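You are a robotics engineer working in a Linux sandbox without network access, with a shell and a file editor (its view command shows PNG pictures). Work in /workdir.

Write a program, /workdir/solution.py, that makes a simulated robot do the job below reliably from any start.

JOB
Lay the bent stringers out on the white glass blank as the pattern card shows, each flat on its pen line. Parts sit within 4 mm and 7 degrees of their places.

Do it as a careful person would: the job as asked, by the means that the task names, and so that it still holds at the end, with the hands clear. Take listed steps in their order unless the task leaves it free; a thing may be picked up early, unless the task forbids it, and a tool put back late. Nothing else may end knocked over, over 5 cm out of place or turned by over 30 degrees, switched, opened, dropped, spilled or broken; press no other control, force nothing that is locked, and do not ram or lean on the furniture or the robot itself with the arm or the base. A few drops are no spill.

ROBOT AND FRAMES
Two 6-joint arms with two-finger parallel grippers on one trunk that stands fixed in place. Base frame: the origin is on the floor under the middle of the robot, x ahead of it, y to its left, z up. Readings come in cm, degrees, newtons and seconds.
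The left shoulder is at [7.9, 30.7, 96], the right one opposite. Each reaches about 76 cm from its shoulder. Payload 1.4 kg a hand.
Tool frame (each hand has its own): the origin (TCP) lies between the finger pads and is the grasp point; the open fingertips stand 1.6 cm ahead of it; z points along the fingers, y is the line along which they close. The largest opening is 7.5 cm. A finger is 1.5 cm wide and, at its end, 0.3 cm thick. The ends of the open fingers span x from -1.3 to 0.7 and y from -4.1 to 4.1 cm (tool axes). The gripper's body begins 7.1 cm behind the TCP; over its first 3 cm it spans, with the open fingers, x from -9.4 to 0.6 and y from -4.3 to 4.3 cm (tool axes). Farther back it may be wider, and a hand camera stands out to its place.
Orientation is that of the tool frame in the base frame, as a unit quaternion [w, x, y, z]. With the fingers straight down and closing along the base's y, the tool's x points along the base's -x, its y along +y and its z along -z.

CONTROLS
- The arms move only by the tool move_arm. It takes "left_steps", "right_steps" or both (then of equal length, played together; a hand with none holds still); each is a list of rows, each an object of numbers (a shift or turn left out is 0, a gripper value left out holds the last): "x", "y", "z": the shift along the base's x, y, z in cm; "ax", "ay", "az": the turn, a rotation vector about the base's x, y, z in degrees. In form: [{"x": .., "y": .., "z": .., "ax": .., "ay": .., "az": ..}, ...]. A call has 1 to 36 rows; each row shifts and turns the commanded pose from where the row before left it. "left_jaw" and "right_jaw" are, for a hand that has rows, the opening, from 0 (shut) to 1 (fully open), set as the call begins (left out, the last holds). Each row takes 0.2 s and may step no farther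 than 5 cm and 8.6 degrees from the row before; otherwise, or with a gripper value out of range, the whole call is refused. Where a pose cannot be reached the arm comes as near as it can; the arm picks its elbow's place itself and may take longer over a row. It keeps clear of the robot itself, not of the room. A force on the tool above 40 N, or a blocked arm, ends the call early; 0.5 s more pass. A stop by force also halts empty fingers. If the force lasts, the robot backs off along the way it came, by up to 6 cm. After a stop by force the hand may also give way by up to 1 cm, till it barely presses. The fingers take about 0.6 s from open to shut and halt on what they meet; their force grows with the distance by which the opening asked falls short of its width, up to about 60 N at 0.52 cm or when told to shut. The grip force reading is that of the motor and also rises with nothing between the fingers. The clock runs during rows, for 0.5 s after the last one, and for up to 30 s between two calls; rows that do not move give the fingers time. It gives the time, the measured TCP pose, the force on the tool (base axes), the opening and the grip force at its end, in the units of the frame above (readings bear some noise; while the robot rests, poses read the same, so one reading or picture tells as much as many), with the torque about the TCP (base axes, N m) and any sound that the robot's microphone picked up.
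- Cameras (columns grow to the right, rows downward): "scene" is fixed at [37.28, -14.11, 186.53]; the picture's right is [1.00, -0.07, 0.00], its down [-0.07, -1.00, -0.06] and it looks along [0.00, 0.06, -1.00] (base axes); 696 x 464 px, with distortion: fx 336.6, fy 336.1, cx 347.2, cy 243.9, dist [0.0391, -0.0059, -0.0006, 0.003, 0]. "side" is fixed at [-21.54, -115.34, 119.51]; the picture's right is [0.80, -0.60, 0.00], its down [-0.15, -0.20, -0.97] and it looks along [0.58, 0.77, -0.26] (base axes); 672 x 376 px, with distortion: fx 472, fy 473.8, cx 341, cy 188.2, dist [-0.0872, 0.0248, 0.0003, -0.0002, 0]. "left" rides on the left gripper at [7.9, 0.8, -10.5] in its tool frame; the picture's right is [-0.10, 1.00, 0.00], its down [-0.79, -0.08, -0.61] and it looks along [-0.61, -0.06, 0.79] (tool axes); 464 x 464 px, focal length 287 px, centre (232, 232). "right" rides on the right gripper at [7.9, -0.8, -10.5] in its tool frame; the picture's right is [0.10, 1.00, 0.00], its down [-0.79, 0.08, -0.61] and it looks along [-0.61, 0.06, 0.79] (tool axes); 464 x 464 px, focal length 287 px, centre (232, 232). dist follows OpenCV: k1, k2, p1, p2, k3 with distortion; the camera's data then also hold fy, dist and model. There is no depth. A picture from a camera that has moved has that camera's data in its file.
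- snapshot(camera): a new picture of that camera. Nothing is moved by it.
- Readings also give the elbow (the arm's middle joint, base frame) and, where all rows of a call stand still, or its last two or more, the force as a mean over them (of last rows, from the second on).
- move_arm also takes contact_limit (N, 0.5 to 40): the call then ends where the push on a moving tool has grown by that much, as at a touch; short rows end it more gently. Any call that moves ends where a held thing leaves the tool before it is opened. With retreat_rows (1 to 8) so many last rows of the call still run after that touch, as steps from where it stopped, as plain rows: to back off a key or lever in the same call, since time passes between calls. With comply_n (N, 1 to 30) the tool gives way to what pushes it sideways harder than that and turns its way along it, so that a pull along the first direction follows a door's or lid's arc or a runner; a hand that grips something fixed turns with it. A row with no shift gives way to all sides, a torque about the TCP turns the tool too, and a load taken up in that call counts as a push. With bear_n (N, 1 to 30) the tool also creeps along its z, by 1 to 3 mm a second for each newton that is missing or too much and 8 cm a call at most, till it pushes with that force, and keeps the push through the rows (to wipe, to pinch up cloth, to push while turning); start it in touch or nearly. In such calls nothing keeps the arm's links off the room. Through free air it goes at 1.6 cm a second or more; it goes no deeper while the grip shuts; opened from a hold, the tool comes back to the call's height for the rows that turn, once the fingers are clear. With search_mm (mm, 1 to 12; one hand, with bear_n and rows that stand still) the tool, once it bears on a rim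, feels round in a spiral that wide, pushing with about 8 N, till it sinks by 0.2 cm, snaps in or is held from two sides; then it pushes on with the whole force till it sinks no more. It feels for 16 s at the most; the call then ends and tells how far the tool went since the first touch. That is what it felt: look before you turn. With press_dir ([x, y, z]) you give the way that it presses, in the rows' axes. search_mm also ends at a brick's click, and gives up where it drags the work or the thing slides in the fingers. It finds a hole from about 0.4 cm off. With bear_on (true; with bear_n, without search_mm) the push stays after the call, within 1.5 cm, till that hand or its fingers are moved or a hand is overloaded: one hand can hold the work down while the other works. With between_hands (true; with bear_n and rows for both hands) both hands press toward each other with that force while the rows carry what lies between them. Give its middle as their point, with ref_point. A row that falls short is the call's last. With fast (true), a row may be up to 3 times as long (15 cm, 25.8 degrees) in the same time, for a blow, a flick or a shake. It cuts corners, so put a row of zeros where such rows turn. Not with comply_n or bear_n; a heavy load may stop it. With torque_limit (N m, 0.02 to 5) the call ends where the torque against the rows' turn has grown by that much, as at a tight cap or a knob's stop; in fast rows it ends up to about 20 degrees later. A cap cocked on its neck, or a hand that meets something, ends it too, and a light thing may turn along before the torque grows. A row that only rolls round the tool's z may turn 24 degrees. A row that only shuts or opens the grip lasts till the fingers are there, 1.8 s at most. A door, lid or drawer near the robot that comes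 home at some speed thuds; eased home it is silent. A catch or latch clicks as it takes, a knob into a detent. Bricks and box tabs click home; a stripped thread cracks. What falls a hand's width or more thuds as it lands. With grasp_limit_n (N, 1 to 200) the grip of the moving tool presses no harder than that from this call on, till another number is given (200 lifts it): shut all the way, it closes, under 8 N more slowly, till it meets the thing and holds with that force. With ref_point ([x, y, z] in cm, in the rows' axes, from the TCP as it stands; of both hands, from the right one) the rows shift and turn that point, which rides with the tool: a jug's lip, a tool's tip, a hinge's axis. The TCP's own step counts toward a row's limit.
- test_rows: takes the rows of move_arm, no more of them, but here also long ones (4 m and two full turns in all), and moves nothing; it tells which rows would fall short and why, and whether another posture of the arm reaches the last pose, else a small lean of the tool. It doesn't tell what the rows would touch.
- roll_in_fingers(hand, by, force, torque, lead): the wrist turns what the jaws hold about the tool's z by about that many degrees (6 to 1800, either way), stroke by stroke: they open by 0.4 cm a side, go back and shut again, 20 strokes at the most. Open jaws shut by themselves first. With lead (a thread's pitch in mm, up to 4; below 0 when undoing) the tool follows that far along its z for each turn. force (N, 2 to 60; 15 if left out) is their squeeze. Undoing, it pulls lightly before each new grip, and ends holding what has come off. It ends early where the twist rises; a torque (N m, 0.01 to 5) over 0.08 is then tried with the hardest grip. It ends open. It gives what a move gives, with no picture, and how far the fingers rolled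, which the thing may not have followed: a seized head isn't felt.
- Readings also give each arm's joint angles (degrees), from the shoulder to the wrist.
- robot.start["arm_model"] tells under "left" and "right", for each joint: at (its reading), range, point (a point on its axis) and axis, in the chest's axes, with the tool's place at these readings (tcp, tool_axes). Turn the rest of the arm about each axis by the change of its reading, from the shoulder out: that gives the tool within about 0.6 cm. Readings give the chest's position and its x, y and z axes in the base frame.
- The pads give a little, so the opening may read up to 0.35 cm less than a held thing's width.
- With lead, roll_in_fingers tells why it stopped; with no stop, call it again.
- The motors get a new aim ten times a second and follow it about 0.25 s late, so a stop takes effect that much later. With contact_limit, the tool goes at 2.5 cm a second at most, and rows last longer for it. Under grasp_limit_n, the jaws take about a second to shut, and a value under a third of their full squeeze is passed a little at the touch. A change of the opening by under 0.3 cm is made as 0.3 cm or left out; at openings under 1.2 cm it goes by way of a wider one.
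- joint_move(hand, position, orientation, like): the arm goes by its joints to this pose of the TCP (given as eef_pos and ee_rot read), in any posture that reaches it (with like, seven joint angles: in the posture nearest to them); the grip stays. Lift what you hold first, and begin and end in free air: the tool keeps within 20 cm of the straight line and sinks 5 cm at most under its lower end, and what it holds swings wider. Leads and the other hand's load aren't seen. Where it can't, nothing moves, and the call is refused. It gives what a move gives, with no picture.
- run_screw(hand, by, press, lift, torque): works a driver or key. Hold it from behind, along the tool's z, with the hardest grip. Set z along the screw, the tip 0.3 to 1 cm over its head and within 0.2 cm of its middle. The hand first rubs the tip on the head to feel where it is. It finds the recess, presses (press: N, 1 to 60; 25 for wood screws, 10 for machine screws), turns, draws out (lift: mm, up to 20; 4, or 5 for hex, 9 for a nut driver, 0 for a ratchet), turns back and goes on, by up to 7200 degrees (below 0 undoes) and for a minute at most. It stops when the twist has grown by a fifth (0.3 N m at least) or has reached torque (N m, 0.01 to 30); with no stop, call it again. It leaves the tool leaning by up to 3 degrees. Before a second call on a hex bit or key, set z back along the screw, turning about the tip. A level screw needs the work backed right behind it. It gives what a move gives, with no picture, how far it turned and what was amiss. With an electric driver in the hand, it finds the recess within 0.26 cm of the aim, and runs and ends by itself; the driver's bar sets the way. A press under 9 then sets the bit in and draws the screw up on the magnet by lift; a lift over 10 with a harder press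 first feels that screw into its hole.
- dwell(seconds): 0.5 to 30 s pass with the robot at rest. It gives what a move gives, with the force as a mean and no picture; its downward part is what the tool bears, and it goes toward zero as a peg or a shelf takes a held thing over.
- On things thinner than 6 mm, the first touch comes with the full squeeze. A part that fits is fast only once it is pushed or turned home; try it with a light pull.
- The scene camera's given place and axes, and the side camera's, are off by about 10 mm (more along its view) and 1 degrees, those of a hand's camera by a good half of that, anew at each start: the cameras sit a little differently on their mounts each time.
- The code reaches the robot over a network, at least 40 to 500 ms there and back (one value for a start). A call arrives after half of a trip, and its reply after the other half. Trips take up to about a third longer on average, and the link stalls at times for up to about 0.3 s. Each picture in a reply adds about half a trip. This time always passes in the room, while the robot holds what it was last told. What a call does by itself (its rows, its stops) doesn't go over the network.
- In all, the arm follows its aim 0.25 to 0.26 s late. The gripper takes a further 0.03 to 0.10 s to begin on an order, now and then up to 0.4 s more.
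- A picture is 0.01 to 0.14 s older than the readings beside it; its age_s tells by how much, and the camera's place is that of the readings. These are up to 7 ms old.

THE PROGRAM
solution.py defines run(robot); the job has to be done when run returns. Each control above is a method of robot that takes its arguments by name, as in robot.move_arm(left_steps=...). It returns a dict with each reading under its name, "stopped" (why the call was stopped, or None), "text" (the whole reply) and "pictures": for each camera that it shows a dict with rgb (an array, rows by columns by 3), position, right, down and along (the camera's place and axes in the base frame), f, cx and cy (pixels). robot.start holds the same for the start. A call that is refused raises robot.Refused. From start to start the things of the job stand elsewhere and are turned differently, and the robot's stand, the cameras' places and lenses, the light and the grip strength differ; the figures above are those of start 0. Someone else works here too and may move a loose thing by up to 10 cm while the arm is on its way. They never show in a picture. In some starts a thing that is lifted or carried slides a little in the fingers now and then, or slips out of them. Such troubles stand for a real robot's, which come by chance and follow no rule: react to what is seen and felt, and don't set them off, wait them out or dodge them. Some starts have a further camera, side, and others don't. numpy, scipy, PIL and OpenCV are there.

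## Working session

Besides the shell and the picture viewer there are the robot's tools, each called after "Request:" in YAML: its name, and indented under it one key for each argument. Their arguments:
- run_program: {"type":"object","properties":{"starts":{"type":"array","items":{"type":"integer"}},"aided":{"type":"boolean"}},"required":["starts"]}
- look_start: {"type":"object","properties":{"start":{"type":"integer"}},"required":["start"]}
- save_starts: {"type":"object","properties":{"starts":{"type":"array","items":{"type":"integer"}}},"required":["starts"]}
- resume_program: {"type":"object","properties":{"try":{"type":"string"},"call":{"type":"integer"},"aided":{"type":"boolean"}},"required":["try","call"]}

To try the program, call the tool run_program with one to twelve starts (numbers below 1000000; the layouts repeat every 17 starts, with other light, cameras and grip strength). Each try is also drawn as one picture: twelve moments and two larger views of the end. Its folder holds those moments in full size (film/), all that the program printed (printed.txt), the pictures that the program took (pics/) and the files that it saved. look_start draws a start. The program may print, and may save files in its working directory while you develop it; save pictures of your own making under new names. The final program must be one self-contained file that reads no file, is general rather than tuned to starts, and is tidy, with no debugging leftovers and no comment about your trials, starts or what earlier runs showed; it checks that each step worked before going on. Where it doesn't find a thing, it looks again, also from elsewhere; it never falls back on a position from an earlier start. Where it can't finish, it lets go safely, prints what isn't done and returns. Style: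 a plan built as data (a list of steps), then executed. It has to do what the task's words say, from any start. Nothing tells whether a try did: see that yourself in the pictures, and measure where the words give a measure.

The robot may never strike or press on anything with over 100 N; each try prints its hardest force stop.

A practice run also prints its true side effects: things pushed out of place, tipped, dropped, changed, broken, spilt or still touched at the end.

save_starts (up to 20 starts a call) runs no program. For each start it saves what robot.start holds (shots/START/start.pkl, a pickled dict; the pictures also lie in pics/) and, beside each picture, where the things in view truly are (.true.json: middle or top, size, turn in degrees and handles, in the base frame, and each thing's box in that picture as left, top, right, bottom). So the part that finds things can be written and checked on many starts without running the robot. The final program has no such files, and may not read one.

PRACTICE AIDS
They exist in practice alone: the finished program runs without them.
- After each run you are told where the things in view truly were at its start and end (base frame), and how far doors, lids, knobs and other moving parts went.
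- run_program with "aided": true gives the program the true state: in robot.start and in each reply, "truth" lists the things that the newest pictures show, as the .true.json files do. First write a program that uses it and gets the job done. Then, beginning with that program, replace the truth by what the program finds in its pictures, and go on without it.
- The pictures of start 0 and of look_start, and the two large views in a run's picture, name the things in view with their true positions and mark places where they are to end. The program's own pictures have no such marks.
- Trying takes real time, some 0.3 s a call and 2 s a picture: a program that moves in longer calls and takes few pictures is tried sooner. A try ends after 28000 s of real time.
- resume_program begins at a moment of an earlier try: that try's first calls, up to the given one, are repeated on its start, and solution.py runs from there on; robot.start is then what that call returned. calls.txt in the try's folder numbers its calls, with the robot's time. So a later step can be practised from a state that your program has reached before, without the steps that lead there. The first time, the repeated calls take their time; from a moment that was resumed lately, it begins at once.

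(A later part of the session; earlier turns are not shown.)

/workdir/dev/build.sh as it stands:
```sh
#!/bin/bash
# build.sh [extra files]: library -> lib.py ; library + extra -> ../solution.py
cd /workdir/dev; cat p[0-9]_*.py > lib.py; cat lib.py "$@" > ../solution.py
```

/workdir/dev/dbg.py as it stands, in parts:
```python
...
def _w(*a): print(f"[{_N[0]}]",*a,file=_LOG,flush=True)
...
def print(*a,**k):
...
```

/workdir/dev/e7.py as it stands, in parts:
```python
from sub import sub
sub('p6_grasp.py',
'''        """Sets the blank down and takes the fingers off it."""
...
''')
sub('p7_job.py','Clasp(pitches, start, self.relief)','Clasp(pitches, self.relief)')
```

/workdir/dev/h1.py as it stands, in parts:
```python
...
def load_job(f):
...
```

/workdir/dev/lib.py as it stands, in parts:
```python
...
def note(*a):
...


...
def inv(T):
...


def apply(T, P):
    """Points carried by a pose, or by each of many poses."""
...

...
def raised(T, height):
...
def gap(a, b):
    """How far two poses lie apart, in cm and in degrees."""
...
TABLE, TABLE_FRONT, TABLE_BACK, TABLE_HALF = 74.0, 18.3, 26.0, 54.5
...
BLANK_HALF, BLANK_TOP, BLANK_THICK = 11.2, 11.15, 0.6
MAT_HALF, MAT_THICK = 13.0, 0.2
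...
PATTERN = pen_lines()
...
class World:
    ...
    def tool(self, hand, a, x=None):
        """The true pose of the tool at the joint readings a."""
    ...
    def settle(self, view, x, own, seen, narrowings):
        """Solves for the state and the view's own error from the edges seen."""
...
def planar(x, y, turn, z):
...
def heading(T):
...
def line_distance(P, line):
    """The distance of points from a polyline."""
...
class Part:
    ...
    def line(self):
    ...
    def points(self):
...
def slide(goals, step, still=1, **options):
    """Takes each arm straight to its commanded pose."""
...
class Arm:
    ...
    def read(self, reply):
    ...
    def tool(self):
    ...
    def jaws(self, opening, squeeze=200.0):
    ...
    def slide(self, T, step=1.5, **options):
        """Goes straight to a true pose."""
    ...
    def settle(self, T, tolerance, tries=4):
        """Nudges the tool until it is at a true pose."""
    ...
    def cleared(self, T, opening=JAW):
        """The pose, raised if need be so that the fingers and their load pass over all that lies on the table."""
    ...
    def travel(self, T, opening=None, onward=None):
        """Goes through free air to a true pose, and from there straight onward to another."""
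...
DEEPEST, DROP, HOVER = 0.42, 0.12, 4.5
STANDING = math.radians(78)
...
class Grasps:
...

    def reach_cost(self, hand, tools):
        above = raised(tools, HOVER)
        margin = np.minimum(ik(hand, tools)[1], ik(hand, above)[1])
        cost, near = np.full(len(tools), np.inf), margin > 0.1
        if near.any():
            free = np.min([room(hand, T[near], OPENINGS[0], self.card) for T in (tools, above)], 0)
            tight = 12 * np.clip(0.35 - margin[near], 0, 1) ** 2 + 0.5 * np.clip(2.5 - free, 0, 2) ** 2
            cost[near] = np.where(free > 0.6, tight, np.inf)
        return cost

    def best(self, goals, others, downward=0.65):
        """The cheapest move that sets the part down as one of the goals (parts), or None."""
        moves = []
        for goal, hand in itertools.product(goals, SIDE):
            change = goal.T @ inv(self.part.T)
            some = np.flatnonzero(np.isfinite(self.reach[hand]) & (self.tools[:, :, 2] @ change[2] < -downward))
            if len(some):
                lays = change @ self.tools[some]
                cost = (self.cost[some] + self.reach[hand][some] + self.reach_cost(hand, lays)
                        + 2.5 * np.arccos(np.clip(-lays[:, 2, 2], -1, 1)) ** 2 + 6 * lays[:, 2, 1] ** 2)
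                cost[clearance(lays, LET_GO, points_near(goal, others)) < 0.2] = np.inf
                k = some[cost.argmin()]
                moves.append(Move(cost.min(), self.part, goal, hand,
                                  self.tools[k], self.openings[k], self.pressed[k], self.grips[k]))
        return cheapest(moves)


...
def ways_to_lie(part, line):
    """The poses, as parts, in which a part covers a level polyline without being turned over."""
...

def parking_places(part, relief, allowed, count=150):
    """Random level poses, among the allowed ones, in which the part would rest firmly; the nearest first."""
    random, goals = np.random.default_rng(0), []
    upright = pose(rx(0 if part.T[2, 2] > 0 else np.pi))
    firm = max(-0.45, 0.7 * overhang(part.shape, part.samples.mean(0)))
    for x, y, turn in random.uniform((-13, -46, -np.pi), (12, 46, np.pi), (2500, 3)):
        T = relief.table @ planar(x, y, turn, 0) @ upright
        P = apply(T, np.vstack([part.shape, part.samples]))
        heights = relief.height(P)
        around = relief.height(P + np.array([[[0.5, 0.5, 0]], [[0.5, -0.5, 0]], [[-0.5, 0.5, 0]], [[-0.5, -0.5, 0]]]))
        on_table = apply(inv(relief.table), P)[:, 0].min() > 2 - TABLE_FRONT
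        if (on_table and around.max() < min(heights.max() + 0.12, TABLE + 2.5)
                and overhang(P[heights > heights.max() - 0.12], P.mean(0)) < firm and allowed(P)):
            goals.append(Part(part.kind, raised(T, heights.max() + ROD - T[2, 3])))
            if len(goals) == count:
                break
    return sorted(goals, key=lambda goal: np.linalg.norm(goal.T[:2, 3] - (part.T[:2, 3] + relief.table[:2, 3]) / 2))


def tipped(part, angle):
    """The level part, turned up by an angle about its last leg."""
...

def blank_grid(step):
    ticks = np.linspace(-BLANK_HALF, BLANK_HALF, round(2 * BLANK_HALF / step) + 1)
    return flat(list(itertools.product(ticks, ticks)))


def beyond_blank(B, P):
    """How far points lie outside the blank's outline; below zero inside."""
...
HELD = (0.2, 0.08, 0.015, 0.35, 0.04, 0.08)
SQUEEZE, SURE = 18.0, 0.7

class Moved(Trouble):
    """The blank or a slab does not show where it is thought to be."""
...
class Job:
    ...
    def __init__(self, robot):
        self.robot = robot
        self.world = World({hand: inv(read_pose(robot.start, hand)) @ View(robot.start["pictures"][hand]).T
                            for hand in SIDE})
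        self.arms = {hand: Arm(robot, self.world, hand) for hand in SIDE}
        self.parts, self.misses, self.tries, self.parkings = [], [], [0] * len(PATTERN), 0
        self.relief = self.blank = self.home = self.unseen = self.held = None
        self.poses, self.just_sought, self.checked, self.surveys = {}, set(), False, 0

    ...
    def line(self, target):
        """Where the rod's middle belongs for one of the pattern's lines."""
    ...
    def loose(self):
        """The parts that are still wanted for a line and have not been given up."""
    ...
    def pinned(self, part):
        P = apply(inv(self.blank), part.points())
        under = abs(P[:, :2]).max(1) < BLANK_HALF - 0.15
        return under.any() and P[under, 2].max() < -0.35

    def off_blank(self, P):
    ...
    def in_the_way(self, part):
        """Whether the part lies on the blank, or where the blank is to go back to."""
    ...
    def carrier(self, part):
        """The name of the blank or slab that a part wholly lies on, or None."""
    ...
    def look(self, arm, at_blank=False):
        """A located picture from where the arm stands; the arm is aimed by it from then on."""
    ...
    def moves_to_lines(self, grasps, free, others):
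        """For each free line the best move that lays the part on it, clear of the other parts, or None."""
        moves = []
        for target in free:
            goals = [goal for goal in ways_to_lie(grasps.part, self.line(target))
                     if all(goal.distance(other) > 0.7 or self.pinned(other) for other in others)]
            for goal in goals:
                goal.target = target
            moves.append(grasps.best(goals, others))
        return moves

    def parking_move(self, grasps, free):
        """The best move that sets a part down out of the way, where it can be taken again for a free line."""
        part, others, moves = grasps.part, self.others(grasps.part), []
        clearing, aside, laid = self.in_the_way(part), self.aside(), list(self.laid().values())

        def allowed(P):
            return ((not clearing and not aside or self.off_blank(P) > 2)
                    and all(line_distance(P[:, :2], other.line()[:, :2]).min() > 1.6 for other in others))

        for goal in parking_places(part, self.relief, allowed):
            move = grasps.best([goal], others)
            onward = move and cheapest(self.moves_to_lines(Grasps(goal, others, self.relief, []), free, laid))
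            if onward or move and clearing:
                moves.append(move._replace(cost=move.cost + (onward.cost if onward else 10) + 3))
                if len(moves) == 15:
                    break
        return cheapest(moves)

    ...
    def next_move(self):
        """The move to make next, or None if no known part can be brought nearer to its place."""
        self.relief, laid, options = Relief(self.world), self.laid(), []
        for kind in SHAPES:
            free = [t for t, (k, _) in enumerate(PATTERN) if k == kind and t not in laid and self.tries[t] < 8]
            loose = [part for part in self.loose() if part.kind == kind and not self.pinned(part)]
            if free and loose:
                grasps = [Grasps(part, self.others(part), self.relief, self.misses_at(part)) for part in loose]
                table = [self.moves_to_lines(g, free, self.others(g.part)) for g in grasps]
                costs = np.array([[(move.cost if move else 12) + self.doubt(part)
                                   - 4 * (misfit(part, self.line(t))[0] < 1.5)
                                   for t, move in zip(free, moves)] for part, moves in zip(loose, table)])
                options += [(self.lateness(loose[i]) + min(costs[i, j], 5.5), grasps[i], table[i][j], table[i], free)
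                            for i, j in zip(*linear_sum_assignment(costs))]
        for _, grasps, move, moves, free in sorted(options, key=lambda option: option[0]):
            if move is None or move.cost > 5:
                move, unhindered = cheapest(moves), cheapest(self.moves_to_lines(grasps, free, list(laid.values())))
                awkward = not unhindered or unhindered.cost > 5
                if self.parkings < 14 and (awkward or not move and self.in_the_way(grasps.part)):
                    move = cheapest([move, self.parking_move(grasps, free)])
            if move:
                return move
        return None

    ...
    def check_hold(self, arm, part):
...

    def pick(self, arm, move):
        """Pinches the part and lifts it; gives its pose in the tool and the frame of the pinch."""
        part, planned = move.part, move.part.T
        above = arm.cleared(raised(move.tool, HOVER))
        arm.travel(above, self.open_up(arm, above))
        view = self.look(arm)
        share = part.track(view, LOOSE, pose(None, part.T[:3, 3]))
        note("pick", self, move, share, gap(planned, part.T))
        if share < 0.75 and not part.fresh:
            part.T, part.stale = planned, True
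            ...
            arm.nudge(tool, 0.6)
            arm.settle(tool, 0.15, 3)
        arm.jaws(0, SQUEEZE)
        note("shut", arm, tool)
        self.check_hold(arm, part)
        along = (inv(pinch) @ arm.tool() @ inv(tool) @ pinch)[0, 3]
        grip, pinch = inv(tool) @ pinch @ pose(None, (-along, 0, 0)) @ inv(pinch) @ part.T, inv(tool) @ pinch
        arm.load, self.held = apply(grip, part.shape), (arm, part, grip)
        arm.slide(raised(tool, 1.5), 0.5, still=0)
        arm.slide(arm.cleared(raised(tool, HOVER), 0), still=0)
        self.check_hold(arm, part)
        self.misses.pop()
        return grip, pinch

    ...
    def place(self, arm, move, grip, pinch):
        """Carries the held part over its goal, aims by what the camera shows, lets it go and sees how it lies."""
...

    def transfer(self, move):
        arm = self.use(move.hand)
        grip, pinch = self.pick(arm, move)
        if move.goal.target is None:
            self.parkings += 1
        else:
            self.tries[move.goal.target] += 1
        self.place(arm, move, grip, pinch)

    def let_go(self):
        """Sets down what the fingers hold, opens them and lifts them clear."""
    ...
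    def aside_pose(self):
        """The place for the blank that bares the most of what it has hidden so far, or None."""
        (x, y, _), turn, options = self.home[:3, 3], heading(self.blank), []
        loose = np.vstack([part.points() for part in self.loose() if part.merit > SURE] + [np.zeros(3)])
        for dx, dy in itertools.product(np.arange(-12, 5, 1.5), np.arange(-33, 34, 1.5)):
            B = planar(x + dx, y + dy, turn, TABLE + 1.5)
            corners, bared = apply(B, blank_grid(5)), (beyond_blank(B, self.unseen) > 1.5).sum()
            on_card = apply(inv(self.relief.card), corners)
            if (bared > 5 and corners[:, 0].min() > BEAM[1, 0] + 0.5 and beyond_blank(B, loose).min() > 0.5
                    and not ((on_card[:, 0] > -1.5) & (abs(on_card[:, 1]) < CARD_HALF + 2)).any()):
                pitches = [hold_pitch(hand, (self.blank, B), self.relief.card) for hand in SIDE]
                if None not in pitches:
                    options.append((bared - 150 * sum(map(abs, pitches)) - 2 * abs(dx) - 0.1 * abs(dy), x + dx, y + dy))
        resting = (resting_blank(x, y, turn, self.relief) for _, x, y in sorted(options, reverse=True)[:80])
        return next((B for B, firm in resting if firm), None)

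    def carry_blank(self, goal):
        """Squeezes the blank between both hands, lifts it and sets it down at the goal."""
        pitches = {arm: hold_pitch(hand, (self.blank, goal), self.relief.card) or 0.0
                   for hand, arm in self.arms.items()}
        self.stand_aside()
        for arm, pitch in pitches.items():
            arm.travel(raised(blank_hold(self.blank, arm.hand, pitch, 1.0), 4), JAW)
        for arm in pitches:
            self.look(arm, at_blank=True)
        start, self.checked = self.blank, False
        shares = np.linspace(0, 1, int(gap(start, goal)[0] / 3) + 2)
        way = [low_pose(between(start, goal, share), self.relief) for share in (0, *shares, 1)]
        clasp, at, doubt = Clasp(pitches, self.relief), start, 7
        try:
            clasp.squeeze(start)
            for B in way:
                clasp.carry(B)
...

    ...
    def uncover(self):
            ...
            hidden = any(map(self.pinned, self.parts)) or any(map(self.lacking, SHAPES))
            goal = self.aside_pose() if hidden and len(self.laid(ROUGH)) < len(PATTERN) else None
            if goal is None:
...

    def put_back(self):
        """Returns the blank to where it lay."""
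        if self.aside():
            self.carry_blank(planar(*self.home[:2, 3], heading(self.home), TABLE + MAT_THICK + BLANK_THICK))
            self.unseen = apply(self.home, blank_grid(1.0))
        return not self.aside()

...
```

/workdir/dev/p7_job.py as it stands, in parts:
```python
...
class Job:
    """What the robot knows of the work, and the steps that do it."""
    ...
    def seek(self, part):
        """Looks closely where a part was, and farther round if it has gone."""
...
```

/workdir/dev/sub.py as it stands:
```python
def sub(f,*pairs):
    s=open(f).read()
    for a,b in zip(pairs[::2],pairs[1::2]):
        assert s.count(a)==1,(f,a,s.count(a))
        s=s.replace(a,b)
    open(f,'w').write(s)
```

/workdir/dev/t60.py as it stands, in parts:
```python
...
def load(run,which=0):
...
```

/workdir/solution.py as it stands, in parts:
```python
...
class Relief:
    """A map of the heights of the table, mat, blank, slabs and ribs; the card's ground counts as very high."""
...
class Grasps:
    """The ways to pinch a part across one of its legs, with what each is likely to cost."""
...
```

```bash
cd /workdir/dev; export OMP_NUM_THREADS=1 OPENBLAS_NUM_THREADS=1; python3 - <<'E'
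from sub import sub
f='p6_grasp.py'
sub(f,'''    def reach_cost(self, hand, tools):
''','''    def reach_cost(self, hand, tools, spare=0.6):
''')
sub(f,"np.where(free > 0.6, tight, np.inf)","np.where(free > spare, tight, np.inf)")
sub(f,'''    def best(self, goals, others, downward=0.65):
        """The cheapest move that sets the part down as one of the goals (parts), or None."""
''','''    def best(self, goals, others, downward=0.65, spare=0.6):
        """The cheapest move that sets the part down as one of the goals (parts), with room to spare, or None."""
''')
sub(f,"+ self.reach_cost(hand, lays)\n","+ self.reach_cost(hand, lays, spare)\n")
sub(f,"def parking_places(part, relief, allowed, count=150):","def parking_places(part, relief, allowed, count):")
sub(f,'''def blank_grid(step):
    ticks = np.linspace(-BLANK_HALF, BLANK_HALF, round(2 * BLANK_HALF / step) + 1)
''','''def blank_grid(step, half=BLANK_HALF):
    ticks = np.linspace(-half, half, round(2 * half / step) + 1)
''')
f='p7_job.py'
sub(f,'''        """For each free line the best move that lays the part on it, clear of the other parts, or None."""
        moves = []
''','''        """For each free line the best move that lays the part on it, or first turns it face up, or None."""
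        if not ways_to_lie(grasps.part, self.line(free[0])):
            return [self.turning_move(grasps, others)] * len(free)
        moves = []
''')
sub(f,'''    def parking_move(self, grasps, free):
        """The best move that sets a part down out of the way, where it can be taken again for a free line."""
        part, others, moves = grasps.part, self.others(grasps.part), []
        clearing, aside, laid = self.in_the_way(part), self.aside(), list(self.laid().values())

        def allowed(P):
            return ((not clearing and not aside or self.off_blank(P) > 2)
                    and all(line_distance(P[:, :2], other.line()[:, :2]).min() > 1.6 for other in others))

        for goal in parking_places(part, self.relief, allowed):
''','''    def free_places(self, part, others, off_blank, count):
        def allowed(P):
            return ((not off_blank or self.off_blank(P) > 2)
                    and all(line_distance(P[:, :2], other.line()[:, :2]).min() > 1.6 for other in others))

        return parking_places(part, self.relief, allowed, count)

    def turning_move(self, grasps, others):
        """The best move that stands a part on one leg, so that it falls over onto its other face."""
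        goals = [tipped(goal, STANDING) for goal in self.free_places(tipped(grasps.part, np.pi), others, True, 300)]
        move = grasps.best(goals, others, downward=0.3, spare=1.3) if self.parkings < MOST_PARKINGS else None
        return move and move._replace(cost=move.cost - 4)

    def parking_move(self, grasps, free):
        """The best move that sets a part down out of the way, where it can be taken again for a free line."""
        part, others, moves = grasps.part, self.others(grasps.part), []
        clearing, laid = self.in_the_way(part), list(self.laid().values())
        for goal in self.free_places(part, others, clearing or self.aside(), 150):
''')
sub(f,"if self.parkings < 14 and (awkward","if self.parkings < MOST_PARKINGS and (awkward")
sub(f,"SQUEEZE, SURE = 18.0, 0.7","SQUEEZE, SURE, MOST_PARKINGS = 18.0, 0.7, 14")
sub(f,'''    def transfer(self, move):
''','''    def topple(self, arm, move, grip):
        """Stands the held part on one leg, leaning past upright, and lets it fall over."""
        T = raised(move.goal.T @ inv(grip), 0.2)
        arm.travel(arm.cleared(raised(T, HOVER), 0), onward=raised(T, 1.0))
        self.check_hold(arm, move.part)
        arm.settle(T, 0.15, 3)
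        note("topple", arm.force, gap(arm.tool(), T), T[:3, 2], move.goal.line())
        arm.jaws(3.5)
        arm.load, self.held, move.part.T = arm.load[:0], None, tipped(move.goal, -STANDING).T
        arm.slide(raised(T, HOVER))

    def transfer(self, move):
''')
sub(f,'''        self.place(arm, move, grip, pinch)

''','''        if abs(move.goal.T[2, 2]) < 0.5:
            self.topple(arm, move, grip)
        else:
            self.place(arm, move, grip, pinch)

''')
# the lift check
sub(f,'''        self.parts, self.misses, self.tries, self.parkings = [], [], [0] * len(PATTERN), 0
''','''        self.parts, self.misses, self.snags, self.tries, self.parkings = [], [], [], [0] * len(PATTERN), 0
''')
sub(f,'''        P = apply(inv(self.blank), part.points())
        under = abs(P[:, :2]).max(1) < BLANK_HALF - 0.15
        return under.any() and P[under, 2].max() < -0.35
''','''        """Whether the part reaches under the blank, or has lifted it from where it lies."""
        P = apply(inv(self.blank), part.points())
        under = abs(P[:, :2]).max(1) < BLANK_HALF - 0.15
        return (under.any() and P[under, 2].max() < -0.35
                or any(kind == part.kind and math.dist(at, part.T[:2, 3]) < 2 for kind, at in self.snags))
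''')
sub(f,'''    def pick(self, arm, move):
''','''    def check_free(self, arm, part):
        """Makes sure that the blank has not come up with a part that lay at its foot."""
        P = part.points()
        if beyond_blank(self.blank, P).min() < 2 and apply(inv(self.blank), P)[:, 2].max() < 0 and not self.carrier(part):
            expected = inv(self.blank) @ arm.tool()
            self.snags.append((part.kind, part.T[:2, 3].copy()))
            self.look(arm, at_blank=True)
            note("free", gap(expected, inv(self.blank) @ arm.tool()))
            if gap(expected, inv(self.blank) @ arm.tool())[0] > 0.6:
                raise Moved("blank")
            self.snags.pop()

    def pick(self, arm, move):
''')
sub(f,'''        arm.slide(raised(tool, 1.5), 0.5, still=0)
''','''        arm.slide(raised(tool, 1.5), 0.5, still=0)
        self.check_free(arm, part)
''')
sub(f,"        start, self.checked = self.blank, False\n","        start, self.checked, self.snags = self.blank, False, []\n")
# where the blank goes
sub(f,'''        loose = np.vstack([part.points() for part in self.loose() if part.merit > SURE] + [np.zeros(3)])
''','''        loose = np.vstack([part.points() for part in self.loose() if part.merit > SURE] + [np.zeros(3)])
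        wanted = np.vstack([part.points() for part in self.loose()] + [apply(self.home, blank_grid(2.0))])
''')
sub(f,'''                    options.append((bared - 150 * sum(map(abs, pitches)) - 2 * abs(dx) - 0.1 * abs(dy), x + dx, y + dy))
''','''                    effort = 150 * sum(map(abs, pitches)) + 2 * abs(dx) + 0.1 * abs(dy)
                    options.append((bared + (beyond_blank(B, wanted) > 1.5).sum() - effort, x + dx, y + dy))
''')
sub(f,'''            goal = self.aside_pose() if hidden''','''            self.unseen = np.vstack([self.unseen] + [part.points() for part in self.loose() if self.pinned(part)])
            goal = self.aside_pose() if hidden''')
sub(f,'''        """Returns the blank to where it lay."""
        if self.aside():
            self.carry_blank(planar(*self.home[:2, 3], heading(self.home), TABLE + MAT_THICK + BLANK_THICK))
            self.unseen = apply(self.home, blank_grid(1.0))
''','''        """Returns the blank to where it lay; if it must go aside again, it is to bare what it hid this time."""
        if self.aside():
            near = apply(self.home, blank_grid(0.5, BLANK_HALF + 4))
            self.unseen = np.vstack([apply(self.home, blank_grid(1.0)), near[beyond_blank(self.blank, near) < 1.5]])
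            self.carry_blank(planar(*self.home[:2, 3], heading(self.home), TABLE + MAT_THICK + BLANK_THICK))
''')
E
awk 'length>120' p[0-9]_*.py; ./build.sh dbg.py; cat > h2.py <<'E'
import sys,numpy as np,glob,time
import lib as m
from h1 import load_job
for run in sys.argv[1:]:
    L=open(f'/workdir/runs/{run}/debug.txt').read().splitlines()
    for k,l in enumerate(L):
        if 'STEP fetch' in l and 'blank' in L[k+1] and 'STEP' not in L[k+1]:
            n=l[1:l.index(']')]; j=load_job(f'/workdir/runs/{run}/job_{n}.pkl'); j.snags=[]
            was=[x for x in L[k:] if 'find blank' in x][0]
            j.unseen=np.vstack([j.unseen]+[p.points() for p in j.loose() if j.pinned(p)]); out=[]
            for it in range(3):
                t=time.time(); B=j.aside_pose()
                if B is None: break
                j.blank=B; j.unseen=j.unseen[m.beyond_blank(B,j.unseen)<1.5]; out.append(f"{B[:3,3].round(1)} left {len(j.unseen)}")
            print(run,j.home[:2,3].round(1),'was',was[was.index('k [')+2:was.index('] 0')+1],'now',*out); break
E
python3 h2.py 036_start95 036_start87 036_start94 036_start86 031_start69 031_start70 032_start76 032_start77 032_start78 029_start61 029_start59 029_start60
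```

```text
        if beyond_blank(self.blank, P).min() < 2 and apply(inv(self.blank), P)[:, 2].max() < 0 and not self.carrier(part):
036_start95 [ 42.7 -11.5] was [42.66 14.22 76.3 ] now [42.7 20.  76.3] left 0
036_start87 [49.1 -0. ] was [41.36 23.72 76.3 ] now [ 40.1 -24.   76.3] left 0
036_start94 [ 38.8 -17. ] was [39.08  9.7  76.3 ] now [38.8 10.  76.3] left 0
036_start86 [45.5 -1.2] was [ 37.77 -25.4   76.3 ] now [ 38.  -26.7  76.3] left 0Traceback (most recent call last):
  File "/workdir/dev/h2.py", line 5, in <module>
    L=open(f'/workdir/runs/{run}/debug.txt').read().splitlines()
      ~~~~^^^^^^^^^^^^^^^^^^^^^^^^^^^^^^^^^^
FileNotFoundError: [Errno 2] No such file or directory: '/workdir/runs/031_start69/debug.txt'
```

```bash
cd /workdir/dev; export OMP_NUM_THREADS=1 OPENBLAS_NUM_THREADS=1; python3 - <<'E'
from sub import sub
f='p7_job.py'
sub(f,'''        P = part.points()
        if beyond_blank(self.blank, P).min() < 2 and apply(inv(self.blank), P)[:, 2].max() < 0 and not self.carrier(part):
''','''        P = apply(inv(self.blank), part.points())
        if ((abs(P[:, :2]).max(1) < BLANK_HALF + 2) & (P[:, 2] < -0.2)).any():
''')
E
cat > inject2.py <<'E'


# ---- development: hooks are turned over on purpose; black parts under the blank's edge are taken for free
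_adv=Job.advance; _K=[0]; _pinned=Job.pinned; _look_again=Job.look_again
def advance(job):
    if _K[0]<2 and job.home[1,3]>-11 or job.home[1,3]<-12 and _K[0]<2:
        job.relief=Relief(job.world)
        for p in job.parts:
            if p.kind=='orange' and not p.stale and ways_to_lie(p,job.line(9)) and (_K[0]==0 or p in job.laid().values()):
                o=job.others(p); mv=job.turning_move(Grasps(p,o,job.relief,[]),o)
                if mv: _K[0]+=1; _w('INJECT flip',mv.cost); job.transfer(mv); job.seek(p); return False
    return _adv(job)
def pinned(job,part):
    if part.kind=='black': return any(kind == part.kind and math.dist(at, part.T[:2, 3]) < 2 for kind, at in job.snags)
    return _pinned(job,part)
Job.advance=advance; Job.pinned=pinned
E
awk 'length>120' p[0-9]_*.py; ./build.sh dbg.py inject2.py; python3 -c "import ast;ast.parse(open('../solution.py').read())"
```

```text
(no output)
```

Request:
run_program:
  starts: [95,10,3,4,5,6]

```text
start 95: the program ran to its end; ended at 3484 s after 1920 calls; force stops 0; side effects: none; picture: runs/037_start95/film.png
truly, at the start (base frame, cm): white glass blank middle [42.8, -11.5, 74.7], turned -18.0 degrees; long corner stringer middle [47.2, 2.3, 74.2], turned 2.0 degrees; long corner stringer middle [46.3, -5.4, 75.2], turned 151.0 degrees; long corner stringer middle [37.9, 6.4, 74.1], turned 40.0 degrees; long corner stringer middle [53.2, 21.9, 75.8], turned -47.0 degrees; hook stringer middle [38.8, 10.7, 75.8], turned -91.0 degrees; hook stringer middle [46.8, 10.5, 75.8], turned -91.0 degrees; short corner stringer middle [52.8, -57.1, 74.1], turned -108.0 degrees; short corner stringer middle [39.6, -29.0, 74.9], turned 119.0 degrees; short corner stringer middle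 [34.3, -22.6, 74.2], turned 11.0 degrees; short corner stringer middle [51.1, -33.2, 75.8], turned -47.0 degrees; square loop stringer middle [31.6, -49.9, 74.6], turned -140.0 degrees; zigzag stringer middle [46.6, -44.7, 75.8], turned -92.0 degrees; zigzag stringer middle [51.4, -44.8, 75.8], turned -92.0 degrees; ribbed cooling slab middle [43.2, -39.6, 74.8], turned -92.0 degrees; ribbed cooling slab middle [44.7, 17.4, 74.8], turned -92.0 degrees
truly, at the end (base frame, cm): white glass blank middle [42.4, -12.0, 74.5], turned -20.0 degrees; long corner stringer middle [51.3, -7.8, 74.9], turned -19.0 degrees; long corner stringer middle [46.7, -21.1, 74.9], turned -111.0 degrees; long corner stringer middle [33.4, -16.3, 74.9], turned 161.0 degrees; long corner stringer middle [38.2, -3.2, 74.9], turned 70.0 degrees; hook stringer middle [41.4, -12.3, 74.9], turned -110.0 degrees; hook stringer middle [43.5, -11.6, 74.9], turned 70.0 degrees; short corner stringer middle [31.9, -16.8, 74.9], turned 159.0 degrees; short corner stringer middle [37.5, -1.6, 74.9], turned 69.0 degrees; short corner stringer middle [47.4, -22.5, 74.9], turned -111.0 degrees; short corner stringer middle [52.8, -7.0, 74.9], turned -20.0 degrees; square loop stringer middle [45.2, -4.3, 74.9], turned 70.0 degrees; square loop stringer middle [39.7, -19.6, 74.9], turned -109.0 degrees; zigzag stringer middle [35.8, -9.5, 74.9], turned 162.0 degrees; zigzag stringer middle [49.2, -14.5, 74.9], turned -20.0 degrees; yellow pane middle [34.0, 67.5, 80.2], turned -180.0 degrees
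Trouble: the arm stopped: stopped in row 4 (right hand): the held thing left the tool; the commanded pose is now the measured one
Trouble: the left slab is not where it was
Trouble: the fingers do not hold the black stringer; they are 0.00 cm apart
Trouble: the blank slipped from the hands
Trouble: the blank is not where it was
Trouble: the blank is not where it was
Trouble: the blank slipped from the hands

start 10: the program ran to its end; ended at 4302 s after 2320 calls; force stops 2, the hardest at 40 N; side effects: none; picture: runs/037_start10/film.png
truly, at the start (base frame, cm): white glass blank middle [42.8, -11.5, 74.7], turned -18.0 degrees; long corner stringer middle [47.2, 2.3, 74.2], turned 2.0 degrees; long corner stringer middle [46.3, -5.4, 75.2], turned 151.0 degrees; long corner stringer middle [37.9, 6.4, 74.1], turned 40.0 degrees; long corner stringer middle [53.2, 21.9, 75.8], turned -47.0 degrees; hook stringer middle [38.8, 10.7, 75.8], turned -91.0 degrees; hook stringer middle [46.8, 10.5, 75.8], turned -91.0 degrees; short corner stringer middle [52.8, -57.1, 74.1], turned -108.0 degrees; short corner stringer middle [39.6, -29.0, 74.9], turned 119.0 degrees; short corner stringer middle [34.3, -22.6, 74.2], turned 11.0 degrees; short corner stringer middle [51.1, -33.2, 75.8], turned -47.0 degrees; square loop stringer middle [31.6, -49.9, 74.6], turned -140.0 degrees; zigzag stringer middle [46.6, -44.7, 75.8], turned -92.0 degrees; zigzag stringer middle [51.4, -44.8, 75.8], turned -92.0 degrees; ribbed cooling slab middle [43.2, -39.6, 74.8], turned -92.0 degrees; ribbed cooling slab middle [44.7, 17.4, 74.8], turned -92.0 degrees
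truly, at the end (base frame, cm): white glass blank middle [42.4, -12.2, 74.5], turned -19.0 degrees; long corner stringer middle [51.3, -7.7, 74.9], turned -18.0 degrees; long corner stringer middle [33.6, -16.5, 74.9], turned 162.0 degrees; long corner stringer middle [37.9, 6.4, 74.1], turned 40.0 degrees; long corner stringer middle [37.9, -3.4, 74.9], turned 72.0 degrees; hook stringer middle [41.3, -12.9, 74.9], turned -108.0 degrees; hook stringer middle [43.5, -11.4, 74.9], turned 72.0 degrees; short corner stringer middle [32.1, -17.3, 74.9], turned 161.0 degrees; short corner stringer middle [52.7, -7.1, 74.9], turned -19.0 degrees; short corner stringer middle [37.2, -2.0, 74.9], turned 71.0 degrees; short corner stringer middle [47.7, -22.5, 74.9], turned -109.0 degrees; square loop stringer middle [44.9, -4.6, 74.9], turned 72.0 degrees; square loop stringer middle [39.9, -19.8, 74.9], turned -108.0 degrees; zigzag stringer middle [49.2, -14.3, 74.9], turned -19.0 degrees; zigzag stringer middle [35.6, -10.0, 74.9], turned 162.0 degrees; yellow pane middle [34.0, 67.5, 80.2], turned -180.0 degrees
Trouble: the black stringer is not where it was
Trouble: the blank is not where it was
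Trouble: the blank is not where it was
Trouble: the blank slipped from the hands
Trouble: the arm stopped: stopped in row 1 (right hand): the force on the tool passed its limit at 40 N (the readings are from after the stop); the commanded pose is now the measured one
Trouble: the blank slipped from the hands
Trouble: the arm stopped: stopped in row 2 (right hand): the force on the tool passed its limit at 40 N (the readings are from after the stop); the commanded pose is now the measured one
Not done: one of the black lines has no stringer on it

start 3: the program ran to its end; ended at 1093 s after 603 calls; force stops 0; side effects: none; picture: runs/037_start3/film.png
truly, at the start (base frame, cm): white glass blank middle [43.5, -12.5, 74.5], turned -90.0 degrees; long corner stringer middle [48.4, 15.4, 74.8], turned 38.0 degrees; long corner stringer middle [40.9, 13.2, 76.0], turned 99.0 degrees; long corner stringer middle [45.1, -15.6, 74.9], turned -150.0 degrees; long corner stringer middle [49.5, 20.0, 75.8], turned -49.0 degrees; hook stringer middle [34.6, 9.4, 75.8], turned -94.0 degrees; hook stringer middle [42.6, 8.8, 75.8], turned -94.0 degrees; short corner stringer middle [33.6, -6.6, 74.9], turned 113.0 degrees; short corner stringer middle [49.9, -10.9, 75.0], turned -71.0 degrees; short corner stringer middle [37.3, -15.7, 74.9], turned 76.0 degrees; short corner stringer middle [49.6, -32.9, 75.8], turned -41.0 degrees; square loop stringer middle [49.6, -12.0, 74.9], turned 136.0 degrees; square loop stringer middle [40.6, -18.7, 74.9], turned -168.0 degrees; zigzag stringer middle [46.3, -44.8, 75.8], turned -86.0 degrees; zigzag stringer middle [51.0, -44.4, 75.8], turned -86.0 degrees; ribbed cooling slab middle [40.9, 15.9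, 74.8], turned -94.0 degrees
truly, at the end (base frame, cm): white glass blank middle [43.5, -12.5, 74.5], turned -90.0 degrees; long corner stringer middle [36.6, -5.5, 74.9], turned 90.0 degrees; long corner stringer middle [36.5, -19.5, 74.9], turned 180.0 degrees; long corner stringer middle [50.5, -19.6, 74.9], turned -90.0 degrees; long corner stringer middle [50.5, -5.4, 74.9], turned 0.0 degrees; hook stringer middle [44.3, -13.4, 74.9], turned 0.0 degrees; hook stringer middle [42.8, -11.7, 74.9], turned -180.0 degrees; short corner stringer middle [35.2, -4.3, 74.9], turned 90.0 degrees; short corner stringer middle [51.8, -20.6, 74.9], turned -90.0 degrees; short corner stringer middle [35.3, -20.7, 74.9], turned -180.0 degrees; short corner stringer middle [51.8, -4.5, 74.9], turned 0.0 degrees; square loop stringer middle [51.6, -12.6, 74.9], turned 0.0 degrees; square loop stringer middle [35.6, -12.4, 74.9], turned -180.0 degrees; zigzag stringer middle [43.5, -19.8, 74.9], turned -91.0 degrees; zigzag stringer middle [43.6, -5.3, 74.9], turned 90.0 degrees; yellow pane middle [29.0, 67.5, 80.2], turned -180.0 degrees

start 4: the program ran to its end; ended at 893 s after 482 calls; force stops 0; side effects: none; picture: runs/037_start4/film.png
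truly, at the start (base frame, cm): white glass blank middle [37.9, -0.6, 74.5], turned -93.0 degrees; long corner stringer middle [39.1, 13.1, 75.6], turned -44.0 degrees; long corner stringer middle [32.7, 23.9, 76.0], turned -92.0 degrees; long corner stringer middle [25.2, 5.5, 74.9], turned -120.0 degrees; long corner stringer middle [46.7, 32.2, 75.8], turned -48.0 degrees; hook stringer middle [32.1, 21.3, 75.8], turned -93.0 degrees; hook stringer middle [40.1, 20.9, 75.8], turned -93.0 degrees; short corner stringer middle [48.3, -30.4, 74.1], turned 125.0 degrees; short corner stringer middle [30.5, -3.4, 74.9], turned 180.0 degrees; short corner stringer middle [45.4, 6.2, 74.9], turned -126.0 degrees; short corner stringer middle [41.1, -28.3, 75.8], turned -33.0 degrees; square loop stringer middle [47.8, -13.4, 74.6], turned -123.0 degrees; square loop stringer middle [34.5, -1.0, 74.9], turned 87.0 degrees; zigzag stringer middle [39.5, -40.5, 75.8], turned -78.0 degrees; zigzag stringer middle [44.2, -39.5, 75.8], turned -78.0 degrees; ribbed cooling slab middle [38.2, 27.9, 74.8], turned -93.0 degrees
truly, at the end (base frame, cm): white glass blank middle [37.9, -0.6, 74.5], turned -93.0 degrees; long corner stringer middle [45.2, 6.2, 74.9], turned -3.0 degrees; long corner stringer middle [31.2, 6.8, 74.9], turned 87.0 degrees; long corner stringer middle [30.7, -7.1, 74.9], turned 177.0 degrees; long corner stringer middle [44.7, -7.9, 74.9], turned -93.0 degrees; hook stringer middle [37.2, 0.3, 74.9], turned 178.0 degrees; hook stringer middle [38.8, -1.6, 74.9], turned -3.0 degrees; short corner stringer middle [29.4, -8.3, 74.9], turned 178.0 degrees; short corner stringer middle [45.8, -9.3, 74.9], turned -92.0 degrees; short corner stringer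 middle [46.5, 7.2, 74.9], turned -2.0 degrees; short corner stringer middle [30.0, 8.0, 74.9], turned 88.0 degrees; square loop stringer middle [29.7, -0.3, 74.9], turned 178.0 degrees; square loop stringer middle [46.0, -1.0, 74.9], turned -3.0 degrees; zigzag stringer middle [38.3, 6.6, 74.9], turned 87.0 degrees; zigzag stringer middle [37.5, -7.9, 74.9], turned -93.0 degrees; ribbed cooling slab middle [35.0, -36.3, 74.8], turned -78.0 degrees

start 5: the program ran to its end; ended at 1194 s after 660 calls; force stops 0; side effects: none; picture: runs/037_start5/film.png
truly, at the start (base frame, cm): white glass blank middle [43.5, -2.5, 74.5], turned -90.0 degrees; long corner stringer middle [32.1, 21.0, 76.2], turned -6.0 degrees; long corner stringer middle [41.5, 10.8, 75.0], turned 170.0 degrees; long corner stringer middle [39.6, 5.8, 74.6], turned 172.0 degrees; long corner stringer middle [49.4, 28.5, 75.8], turned -57.0 degrees; hook stringer middle [33.1, 20.2, 75.8], turned -102.0 degrees; hook stringer middle [40.9, 18.5, 75.8], turned -102.0 degrees; short corner stringer middle [29.6, -11.1, 74.2], turned -75.0 degrees; short corner stringer middle [35.6, -7.6, 75.0], turned -31.0 degrees; short corner stringer middle [49.8, -26.7, 75.8], turned 9.0 degrees; short corner stringer middle [49.2, -26.2, 75.8], turned -38.0 degrees; square loop stringer middle [49.7, -8.2, 74.9], turned -156.0 degrees; square loop stringer middle [35.8, -11.5, 74.9], turned 6.0 degrees; zigzag stringer middle [46.4, -38.3, 75.8], turned -83.0 degrees; zigzag stringer middle [51.2, -37.7, 75.8], turned -83.0 degrees; ribbed cooling slab middle [42.4, -33.7, 74.8], turned -83.0 degrees
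truly, at the end (base frame, cm): white glass blank middle [43.5, -2.5, 74.5], turned -90.0 degrees; long corner stringer middle [50.5, -9.6, 74.9], turned -89.0 degrees; long corner stringer middle [36.4, 4.5, 74.9], turned 90.0 degrees; long corner stringer middle [36.6, -9.6, 74.9], turned 180.0 degrees; long corner stringer middle [50.5, 4.5, 74.9], turned 0.0 degrees; hook stringer middle [42.7, -1.7, 74.9], turned -179.0 degrees; hook stringer middle [44.4, -3.4, 74.9], turned 0.0 degrees; short corner stringer middle [35.3, -10.8, 74.9], turned 179.0 degrees; short corner stringer middle [35.4, 5.7, 74.9], turned 90.0 degrees; short corner stringer middle [51.6, 5.9, 74.9], turned -1.0 degrees; short corner stringer middle [51.6, -10.7, 74.9], turned -90.0 degrees; square loop stringer middle [35.4, -2.6, 74.9], turned 180.0 degrees; square loop stringer middle [51.5, -2.5, 74.9], turned 1.0 degrees; zigzag stringer middle [43.4, -9.6, 74.9], turned -90.0 degrees; zigzag stringer middle [43.5, 4.7, 74.9], turned 90.0 degrees; ribbed cooling slab middle [42.4, -33.7, 74.8], turned -83.0 degrees

start 6: the program ran to its end; ended at 894 s after 486 calls; force stops 0; side effects: none; picture: runs/037_start6/film.png
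truly, at the start (base frame, cm): white glass blank middle [48.5, -2.5, 74.5], turned -90.0 degrees; long corner stringer middle [58.9, 36.3, 75.3], turned -95.0 degrees; long corner stringer middle [34.2, 36.6, 74.1], turned -110.0 degrees; long corner stringer middle [55.8, 33.0, 75.7], turned 142.0 degrees; long corner stringer middle [54.8, 30.7, 75.8], turned -49.0 degrees; hook stringer middle [39.9, 20.2, 75.8], turned -94.0 degrees; hook stringer middle [47.8, 19.6, 75.8], turned -94.0 degrees; short corner stringer middle [45.1, -29.8, 75.7], turned -88.0 degrees; short corner stringer middle [61.3, -37.7, 74.1], turned -3.0 degrees; short corner stringer middle [33.1, -20.3, 74.1], turned -118.0 degrees; short corner stringer middle [56.4, -24.8, 75.8], turned -48.0 degrees; square loop stringer middle [61.9, -35.4, 74.1], turned 71.0 degrees; square loop stringer middle [60.3, 1.3, 74.7], turned 19.0 degrees; zigzag stringer middle [51.6, -36.1, 75.8], turned -93.0 degrees; zigzag stringer middle [56.4, -36.4, 75.8], turned -93.0 degrees; ribbed cooling slab middle [46.2, 26.6, 74.8], turned -94.0 degrees
truly, at the end (base frame, cm): white glass blank middle [48.5, -2.5, 74.5], turned -90.0 degrees; long corner stringer middle [41.4, -9.4, 74.9], turned 179.0 degrees; long corner stringer middle [55.5, 4.5, 74.9], turned 0.0 degrees; long corner stringer middle [41.3, 4.4, 74.9], turned 89.0 degrees; long corner stringer middle [55.7, -9.4, 74.9], turned -90.0 degrees; hook stringer middle [49.6, -3.3, 74.9], turned 0.0 degrees; hook stringer middle [47.8, -1.7, 74.9], turned 180.0 degrees; short corner stringer middle [56.7, -10.7, 74.9], turned -91.0 degrees; short corner stringer middle [40.3, 5.9, 74.9], turned 90.0 degrees; short corner stringer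 middle [40.3, -10.6, 74.9], turned 180.0 degrees; short corner stringer middle [56.7, 5.8, 74.9], turned 0.0 degrees; square loop stringer middle [40.5, -2.5, 74.9], turned -180.0 degrees; square loop stringer middle [56.4, -2.5, 74.9], turned 0.0 degrees; zigzag stringer middle [48.4, 4.7, 74.9], turned 91.0 degrees; zigzag stringer middle [48.6, -9.8, 74.9], turned -90.0 degrees; matchbox middle [43.0, 65.0, 74.9], turned -20.0 degrees
```

```bash
cd /workdir/dev; for s in 3 4 5 6; do echo == $s; grep -E "INJECT|topple|orange|ora\[|free|##" ../runs/037_start$s/debug.txt | cut -c1-210 | grep -v "^\[64\]"; done
```

```text
== 3
[66] PICK v0 orange [34.1 10.5 75.9] ->None left cost 5.6 open 1.7 pr True z [ 0.24  0.63 -0.74] share 0.97 moved 0.04 0.1 t=225
[75] topple [0.3 0.1 2.2] (np.float64(0.0369561077022357), 0.10517492723033682) [ 0.36 -0.8  -0.48] [[39.04 17.49 81.86]
[85] PARTS 14 4 ora[39.  17.7 76. ]1.00
[317] PICK v54 orange [42.2  9.8 75.8] ->9 right cost 1.2 open 1.7 pr False z [ 0.03  0.35 -0.94] share 0.97 moved 0.12 0.2 t=619
[352] PICK v61 orange [ 43.6 -11.   74.9] ->9 right cost 0.2 open 1.7 pr True z [-0.01 -0.   -1.  ] share 0.97 moved 0.03 0.1 t=669
[502] PICK v91 orange [39.  17.8 76. ] ->None left cost 6.1 open 1.7 pr True z [-0.    0.01 -1.  ] share 0.97 moved 0.04 0.2 t=1087
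[523] PICK v95 orange [41.  18.6 75.8] ->None left cost 3.0 open 1.7 pr True z [ 0.05 -0.64 -0.76] share 0.97 moved 0.07 0.1 t=1122
[534] topple [-3.  -1.5  2.4] (np.float64(0.21785777559033542), 0.8058514085432823) [ 0.24 -0.85 -0.47] [[43.16 21.99 81.86]
[544] PARTS 14 4 ora[43.2 25.8 75.2]1.00
[546] PICK v100 orange [43.2 25.8 75.2] ->None left cost 5.3 open 1.7 pr True z [ 0.27 -0.07 -0.96] share 0.97 moved 0.05 0.4 t=1170
[568] PICK v104 orange [31.1  2.8 74.1] ->12 right cost 0.4 open 1.7 pr True z [-0. -0. -1.] share 0.97 moved 0.06 0.3 t=1208
== 4
[67] PICK v0 orange [39.7 21.9 75.9] ->None left cost 3.7 open 1.7 pr True z [ 0.03  0.64 -0.77] share 0.97 moved 0.04 0.2 t=231
[76] topple [-1.4 -0.4  1.7] (np.float64(0.06533562729871022), 0.3565941325464466) [ 0.43 -0.77 -0.47] [[37.8  29.03 81.86]
[86] PARTS 14 4 ora[37.6 29.6 75.7]1.00
[157] free (np.float64(0.18981986993859368), 0.29915254824928444)
[179] free (np.float64(0.1461530944480374), 0.294024878131639)
[204] free (np.float64(0.06614828615102607), 0.18347641655458286)
[248] PICK v38 orange [31.7 22.3 75.9] ->9 left cost 0.2 open 1.7 pr False z [-0.   -0.01 -1.  ] share 0.97 moved 0.05 0.2 t=535
[389] PICK v65 orange [37.6 29.7 75.7] ->None left cost 6.6 open 1.7 pr False z [-0.  0. -1.] share 0.97 moved 0.06 0.7 t=865
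[415] PICK v71 orange [37.7 26.9 75.8] ->None left cost 2.8 open 1.7 pr True z [ 0.03  0.64 -0.77] share 0.97 moved 0.03 0.3 t=905
[425] topple [ 0.  -0.2  1. ] (np.float64(0.06323024941758089), 0.16277684784826102) [ 0.54  0.7  -0.47] [[34.59 23.51 81.86]
[435] PARTS 14 4 ora[34.7 22.3 75.8]1.00
[437] PICK v76 orange [34.8 22.3 75.8] ->12 left cost 0.3 open 1.7 pr False z [ 0.01  0.01 -1.  ] share 0.97 moved 0.03 0.4 t=942
== 5
[66] PICK v0 orange [40.7 19.5 75.9] ->None left cost 2.7 open 1.7 pr True z [ 0.14  0.63 -0.77] share 0.97 moved 0.07 0.7 t=238
[75] topple [-2.1 -1.6  1.5] (np.float64(0.062163091243935945), 0.6346051430608736) [ 0.22 -0.85 -0.47] [[40.44 26.42 81.86]
[85] PARTS 14 4 ora[40.6 27.3 75.8]1.00
[163] free (np.float64(0.2602079324212512), 0.3271072475351954)
[223] free (np.float64(0.09480872809169087), 0.26020975488405235)
[329] PICK v54 orange [32.9 21.3 75.9] ->9 left cost 0.5 open 1.7 pr False z [ 0.04  0.17 -0.99] share 0.97 moved 0.07 0.4 t=665
[359] PICK v60 orange [44.  -1.3 75. ] ->9 right cost 0.4 open 1.7 pr True z [ 0.16  0.   -0.99] share 0.97 moved 0.01 0.1 t=717
[410] PICK v71 orange [40.6 27.4 75.8] ->None left cost 6.4 open 1.7 pr False z [ 0.01 -0.01 -1.  ] share 0.97 moved 0.04 0.1 t=941
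[434] PICK v76 orange [40.9 28.7 75.8] ->None left cost 3.3 open 1.7 pr False z [ 0.08 -0.64 -0.76] share 0.97 moved 0.01 0.3 t=975
[442] topple [-1.5  2.   2. ] (np.float64(0.13636609372552325), 0.4329028181916682) [ 0.41  0.78 -0.47] [[41.24 25.26 81.86]
[452] PARTS 14 4 ora[41.2 23.7 75.5]1.00
[454] PICK v81 orange [41.2 23.6 75.4] ->12 left cost 2.6 open 1.7 pr True z [-0.29  0.02 -0.96] share 0.97 moved 0.04 0.9 t=1013
[489] PICK v88 orange [43.1 -3.4 75. ] ->12 right cost 0.3 open 1.7 pr True z [-0.01  0.   -1.  ] share 0.97 moved 0.05 0.2 t=1081
[521] PICK v95 orange [43.3 -3.5 75. ] ->12 right cost 0.3 open 1.7 pr True z [-0.01 -0.   -1.  ] share 0.97 moved 0.13 0.6 t=1155
== 6
[66] PICK v0 orange [39.5 21.2 75.9] ->None left cost 2.7 open 1.7 pr True z [ 0.05  0.64 -0.77] share 0.97 moved 0.02 0.3 t=217
[76] topple [-0.8  2.2  2.3] (np.float64(0.10314225600726598), 0.5572431185598865) [ 0.33 -0.82 -0.47] [[38.45 19.23 81.86]
[86] PARTS 14 4 ora[38.9 20.6 76. ]1.00
[95] free (np.float64(0.20957550578244202), 0.16538224233153603)
[165] PICK v22 orange [47.6 20.6 75.8] ->9 left cost 1.2 open 1.7 pr False z [ 0.03  0.35 -0.94] share 0.97 moved 0.05 0.2 t=369
[292] PICK v47 orange [38.9 20.6 76. ] ->None left cost 3.1 open 1.7 pr False z [ 0.25 -0.59 -0.77] share 0.97 moved 0.05 0.1 t=565
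[305] topple [2.1 3.4 2.2] (np.float64(0.37842949812873755), 1.5682576204946612) [ 0.08 -0.88 -0.47] [[42.32 19.61 81.86]
[315] PARTS 14 4 ora[41.8 20.1 75.9]1.00
[317] PICK v52 orange [41.9 20.1 75.9] ->12 left cost 1.8 open 1.7 pr False z [ 0.    0.33 -0.95] share 0.97 moved 0.04 0.5 t=604
```

```bash
cd /workdir/dev; for s in 95; do echo == $s; grep -E "INJECT|topple|black|bla\[|free|##|STEP f|STEP p|find|CHECK" ../runs/037_start$s/debug.txt | cut -c1-170 | grep -v "^\[64\]"; done
```

```text
== 95
[2] STEP find the blank and the slabs
[67] PICK v0 black [37.7  4.7 74.1] ->6 right cost 0.3 open 1.7 pr True z [-0.  0. -1.] share 0.96 moved 0.02 0.5 t=225
[74] free (np.float64(0.49631654968010386), 0.4397206823375992)
[76] ## Trouble: the arm stopped: stopped in row 4 (right hand): the held thing left the tool; the commanded pose is now the measured one
[85] ## Trouble: the left slab is not where it was
[98] find left [44.65 17.12 75.  ] 0.8896997687133862
[98] PARTS 13 6 bla[38.9  6.3 75.1]0.79
[107] PARTS 13 4 bla[47.  -5.2 75.2]0.98
[116] free (np.float64(0.05234969956806903), 0.10781358274721924)
[157] PICK v23 black [39.   6.2 75.1] ->4 right cost 0.8 open 1.7 pr False z [-0.05  0.06 -1.  ] share 0.94 moved 0.07 1.0 t=358
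[166] free (np.float64(0.15436636189104816), 0.21957300105556382)
[369] PICK v64 black [51.5 21.9 75.8] ->2 left cost 2.2 open 1.2 pr True z [-0.  0. -1.] share 0.96 moved 0.05 0.2 t=644
[391] PICK v68 black [47.  -5.2 75.2] ->6 right cost 5.6 open 1.7 pr True z [ 0.11  0.23 -0.97] share 0.98 moved 0.01 0.5 t=675
[396] ## Trouble: the fingers do not hold the black stringer; they are 0.00 cm apart
[406] PARTS 13 4 bla[47.2 -4.8 75.2]1.00 bla[46.1  1.1 74.1]0.59
[415] PARTS 13 4 bla[46.   1.3 74.3]0.58
[442] PICK v82 black [47.2 -4.8 75.2] ->6 right cost 1.1 open 1.7 pr True z [ 0.16 -0.08 -0.98] share 0.98 moved 0.01 0.1 t=759
[527] STEP fetch stringers from under the blank
[577] find blank [42.37 14.32 76.3 ] 0.7138810879789469
[677] STEP put the blank back
[728] find blank [ 42.37 -12.43  74.8 ] 0.891497318882571
[741] CHECK 12 1:0.05/0 2:0.21/1 3:0.14/0 4:0.23/0 5:0.18/0 6:0.16/1 7:0.08/0 8:0.12/1 9:0.15/1 10:0.11/0 11:0.13/0 12:0.09/0
[802] STEP fetch stringers from under the blank
[829] ## Trouble: the blank slipped from the hands
[844] find blank [42.56  5.78 76.16] 0.7573163667897979
[948] find blank [42.87 18.82 76.3 ] 0.7655372922716959
[979] ## Trouble: the blank is not where it was
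[995] find blank [42.79 18.54 76.34] 0.7655501184428202
[1056] STEP put the blank back
[1108] find blank [ 42.37 -11.68  74.8 ] 0.8913395262979488
[1121] CHECK 3 5:0.15/1 6:0.20/1 10:0.23/2
[1209] PICK v200 black [ 35.1 -15.6  75. ] ->4 right cost 0.5 open 1.7 pr True z [-0.01  0.   -1.  ] share 0.98 moved 0.06 0.4 t=2975
[1228] PICK v204 black [38.3 -4.8 75.1] ->2 right cost 0.5 open 1.7 pr True z [ 0.    0.01 -1.  ] share 0.98 moved 0.17 0.6 t=3012
[1444] PARTS 14 30 bla[46.6  1.4 74.2]0.73
[1488] PICK v247 black [46.7  1.4 74.2] ->0 right cost 0.7 open 1.7 pr True z [ 0.01  0.17 -0.98] share 0.82 moved 0.04 1.1 t=3472
[1495] free (np.float64(0.7704510014725409), 0.5430688437504214)
[1495] ## Trouble: the blank is not where it was
[1511] find blank [ 42.73 -12.04  74.99] 0.8919137976422107
[1511] PARTS 14 6 bla[47.   1.3 74.4]0.81 ora[ 41.3 -29.5  76.1]0.76
[1511] STEP fetch stringers from under the blank
[1537] ## Trouble: the blank slipped from the hands
[1552] find blank [42.46  4.58 75.98] 0.7357985954407632
[1615] find blank [42.46 21.88 76.3 ] 0.7226607149360116
[1693] STEP put the blank back
[1745] find blank [ 42.46 -12.12  74.8 ] 0.8854462475539994
[1758] CHECK 10 2:0.22/0 3:0.14/1 5:0.15/1 6:0.22/1 7:0.10/1 9:0.24/0 10:0.22/2 11:0.10/1 12:0.16/0 13:0.14/4
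[1761] PICK v301 black [ 34.9 -15.2  75. ] ->4 right cost 0.5 open 1.7 pr True z [-0.01  0.   -1.  ] share 0.98 moved 0.01 0.1 t=4444
[1882] PARTS 14 30 bla[44.1 11.1 75.8]1.00
[1884] PICK v313 black [44.  11.1 75.8] ->0 left cost 4.2 open 1.7 pr False z [ 0.16  0.49 -0.86] share 0.96 moved 0.01 0.3 t=4618
[1905] STEP fetch stringers from under the blank
[1905] STEP put the blank back
[1918] CHECK 14 0:0.09/0 1:0.04/1 2:0.21/0 3:0.14/1 4:0.10/0 5:0.17/1 6:0.24/1 7:0.09/1 8:0.12/0 9:0.25/0 10:0.22/2 11:0.11/1 12:0.15/0 13:0.10/4
```

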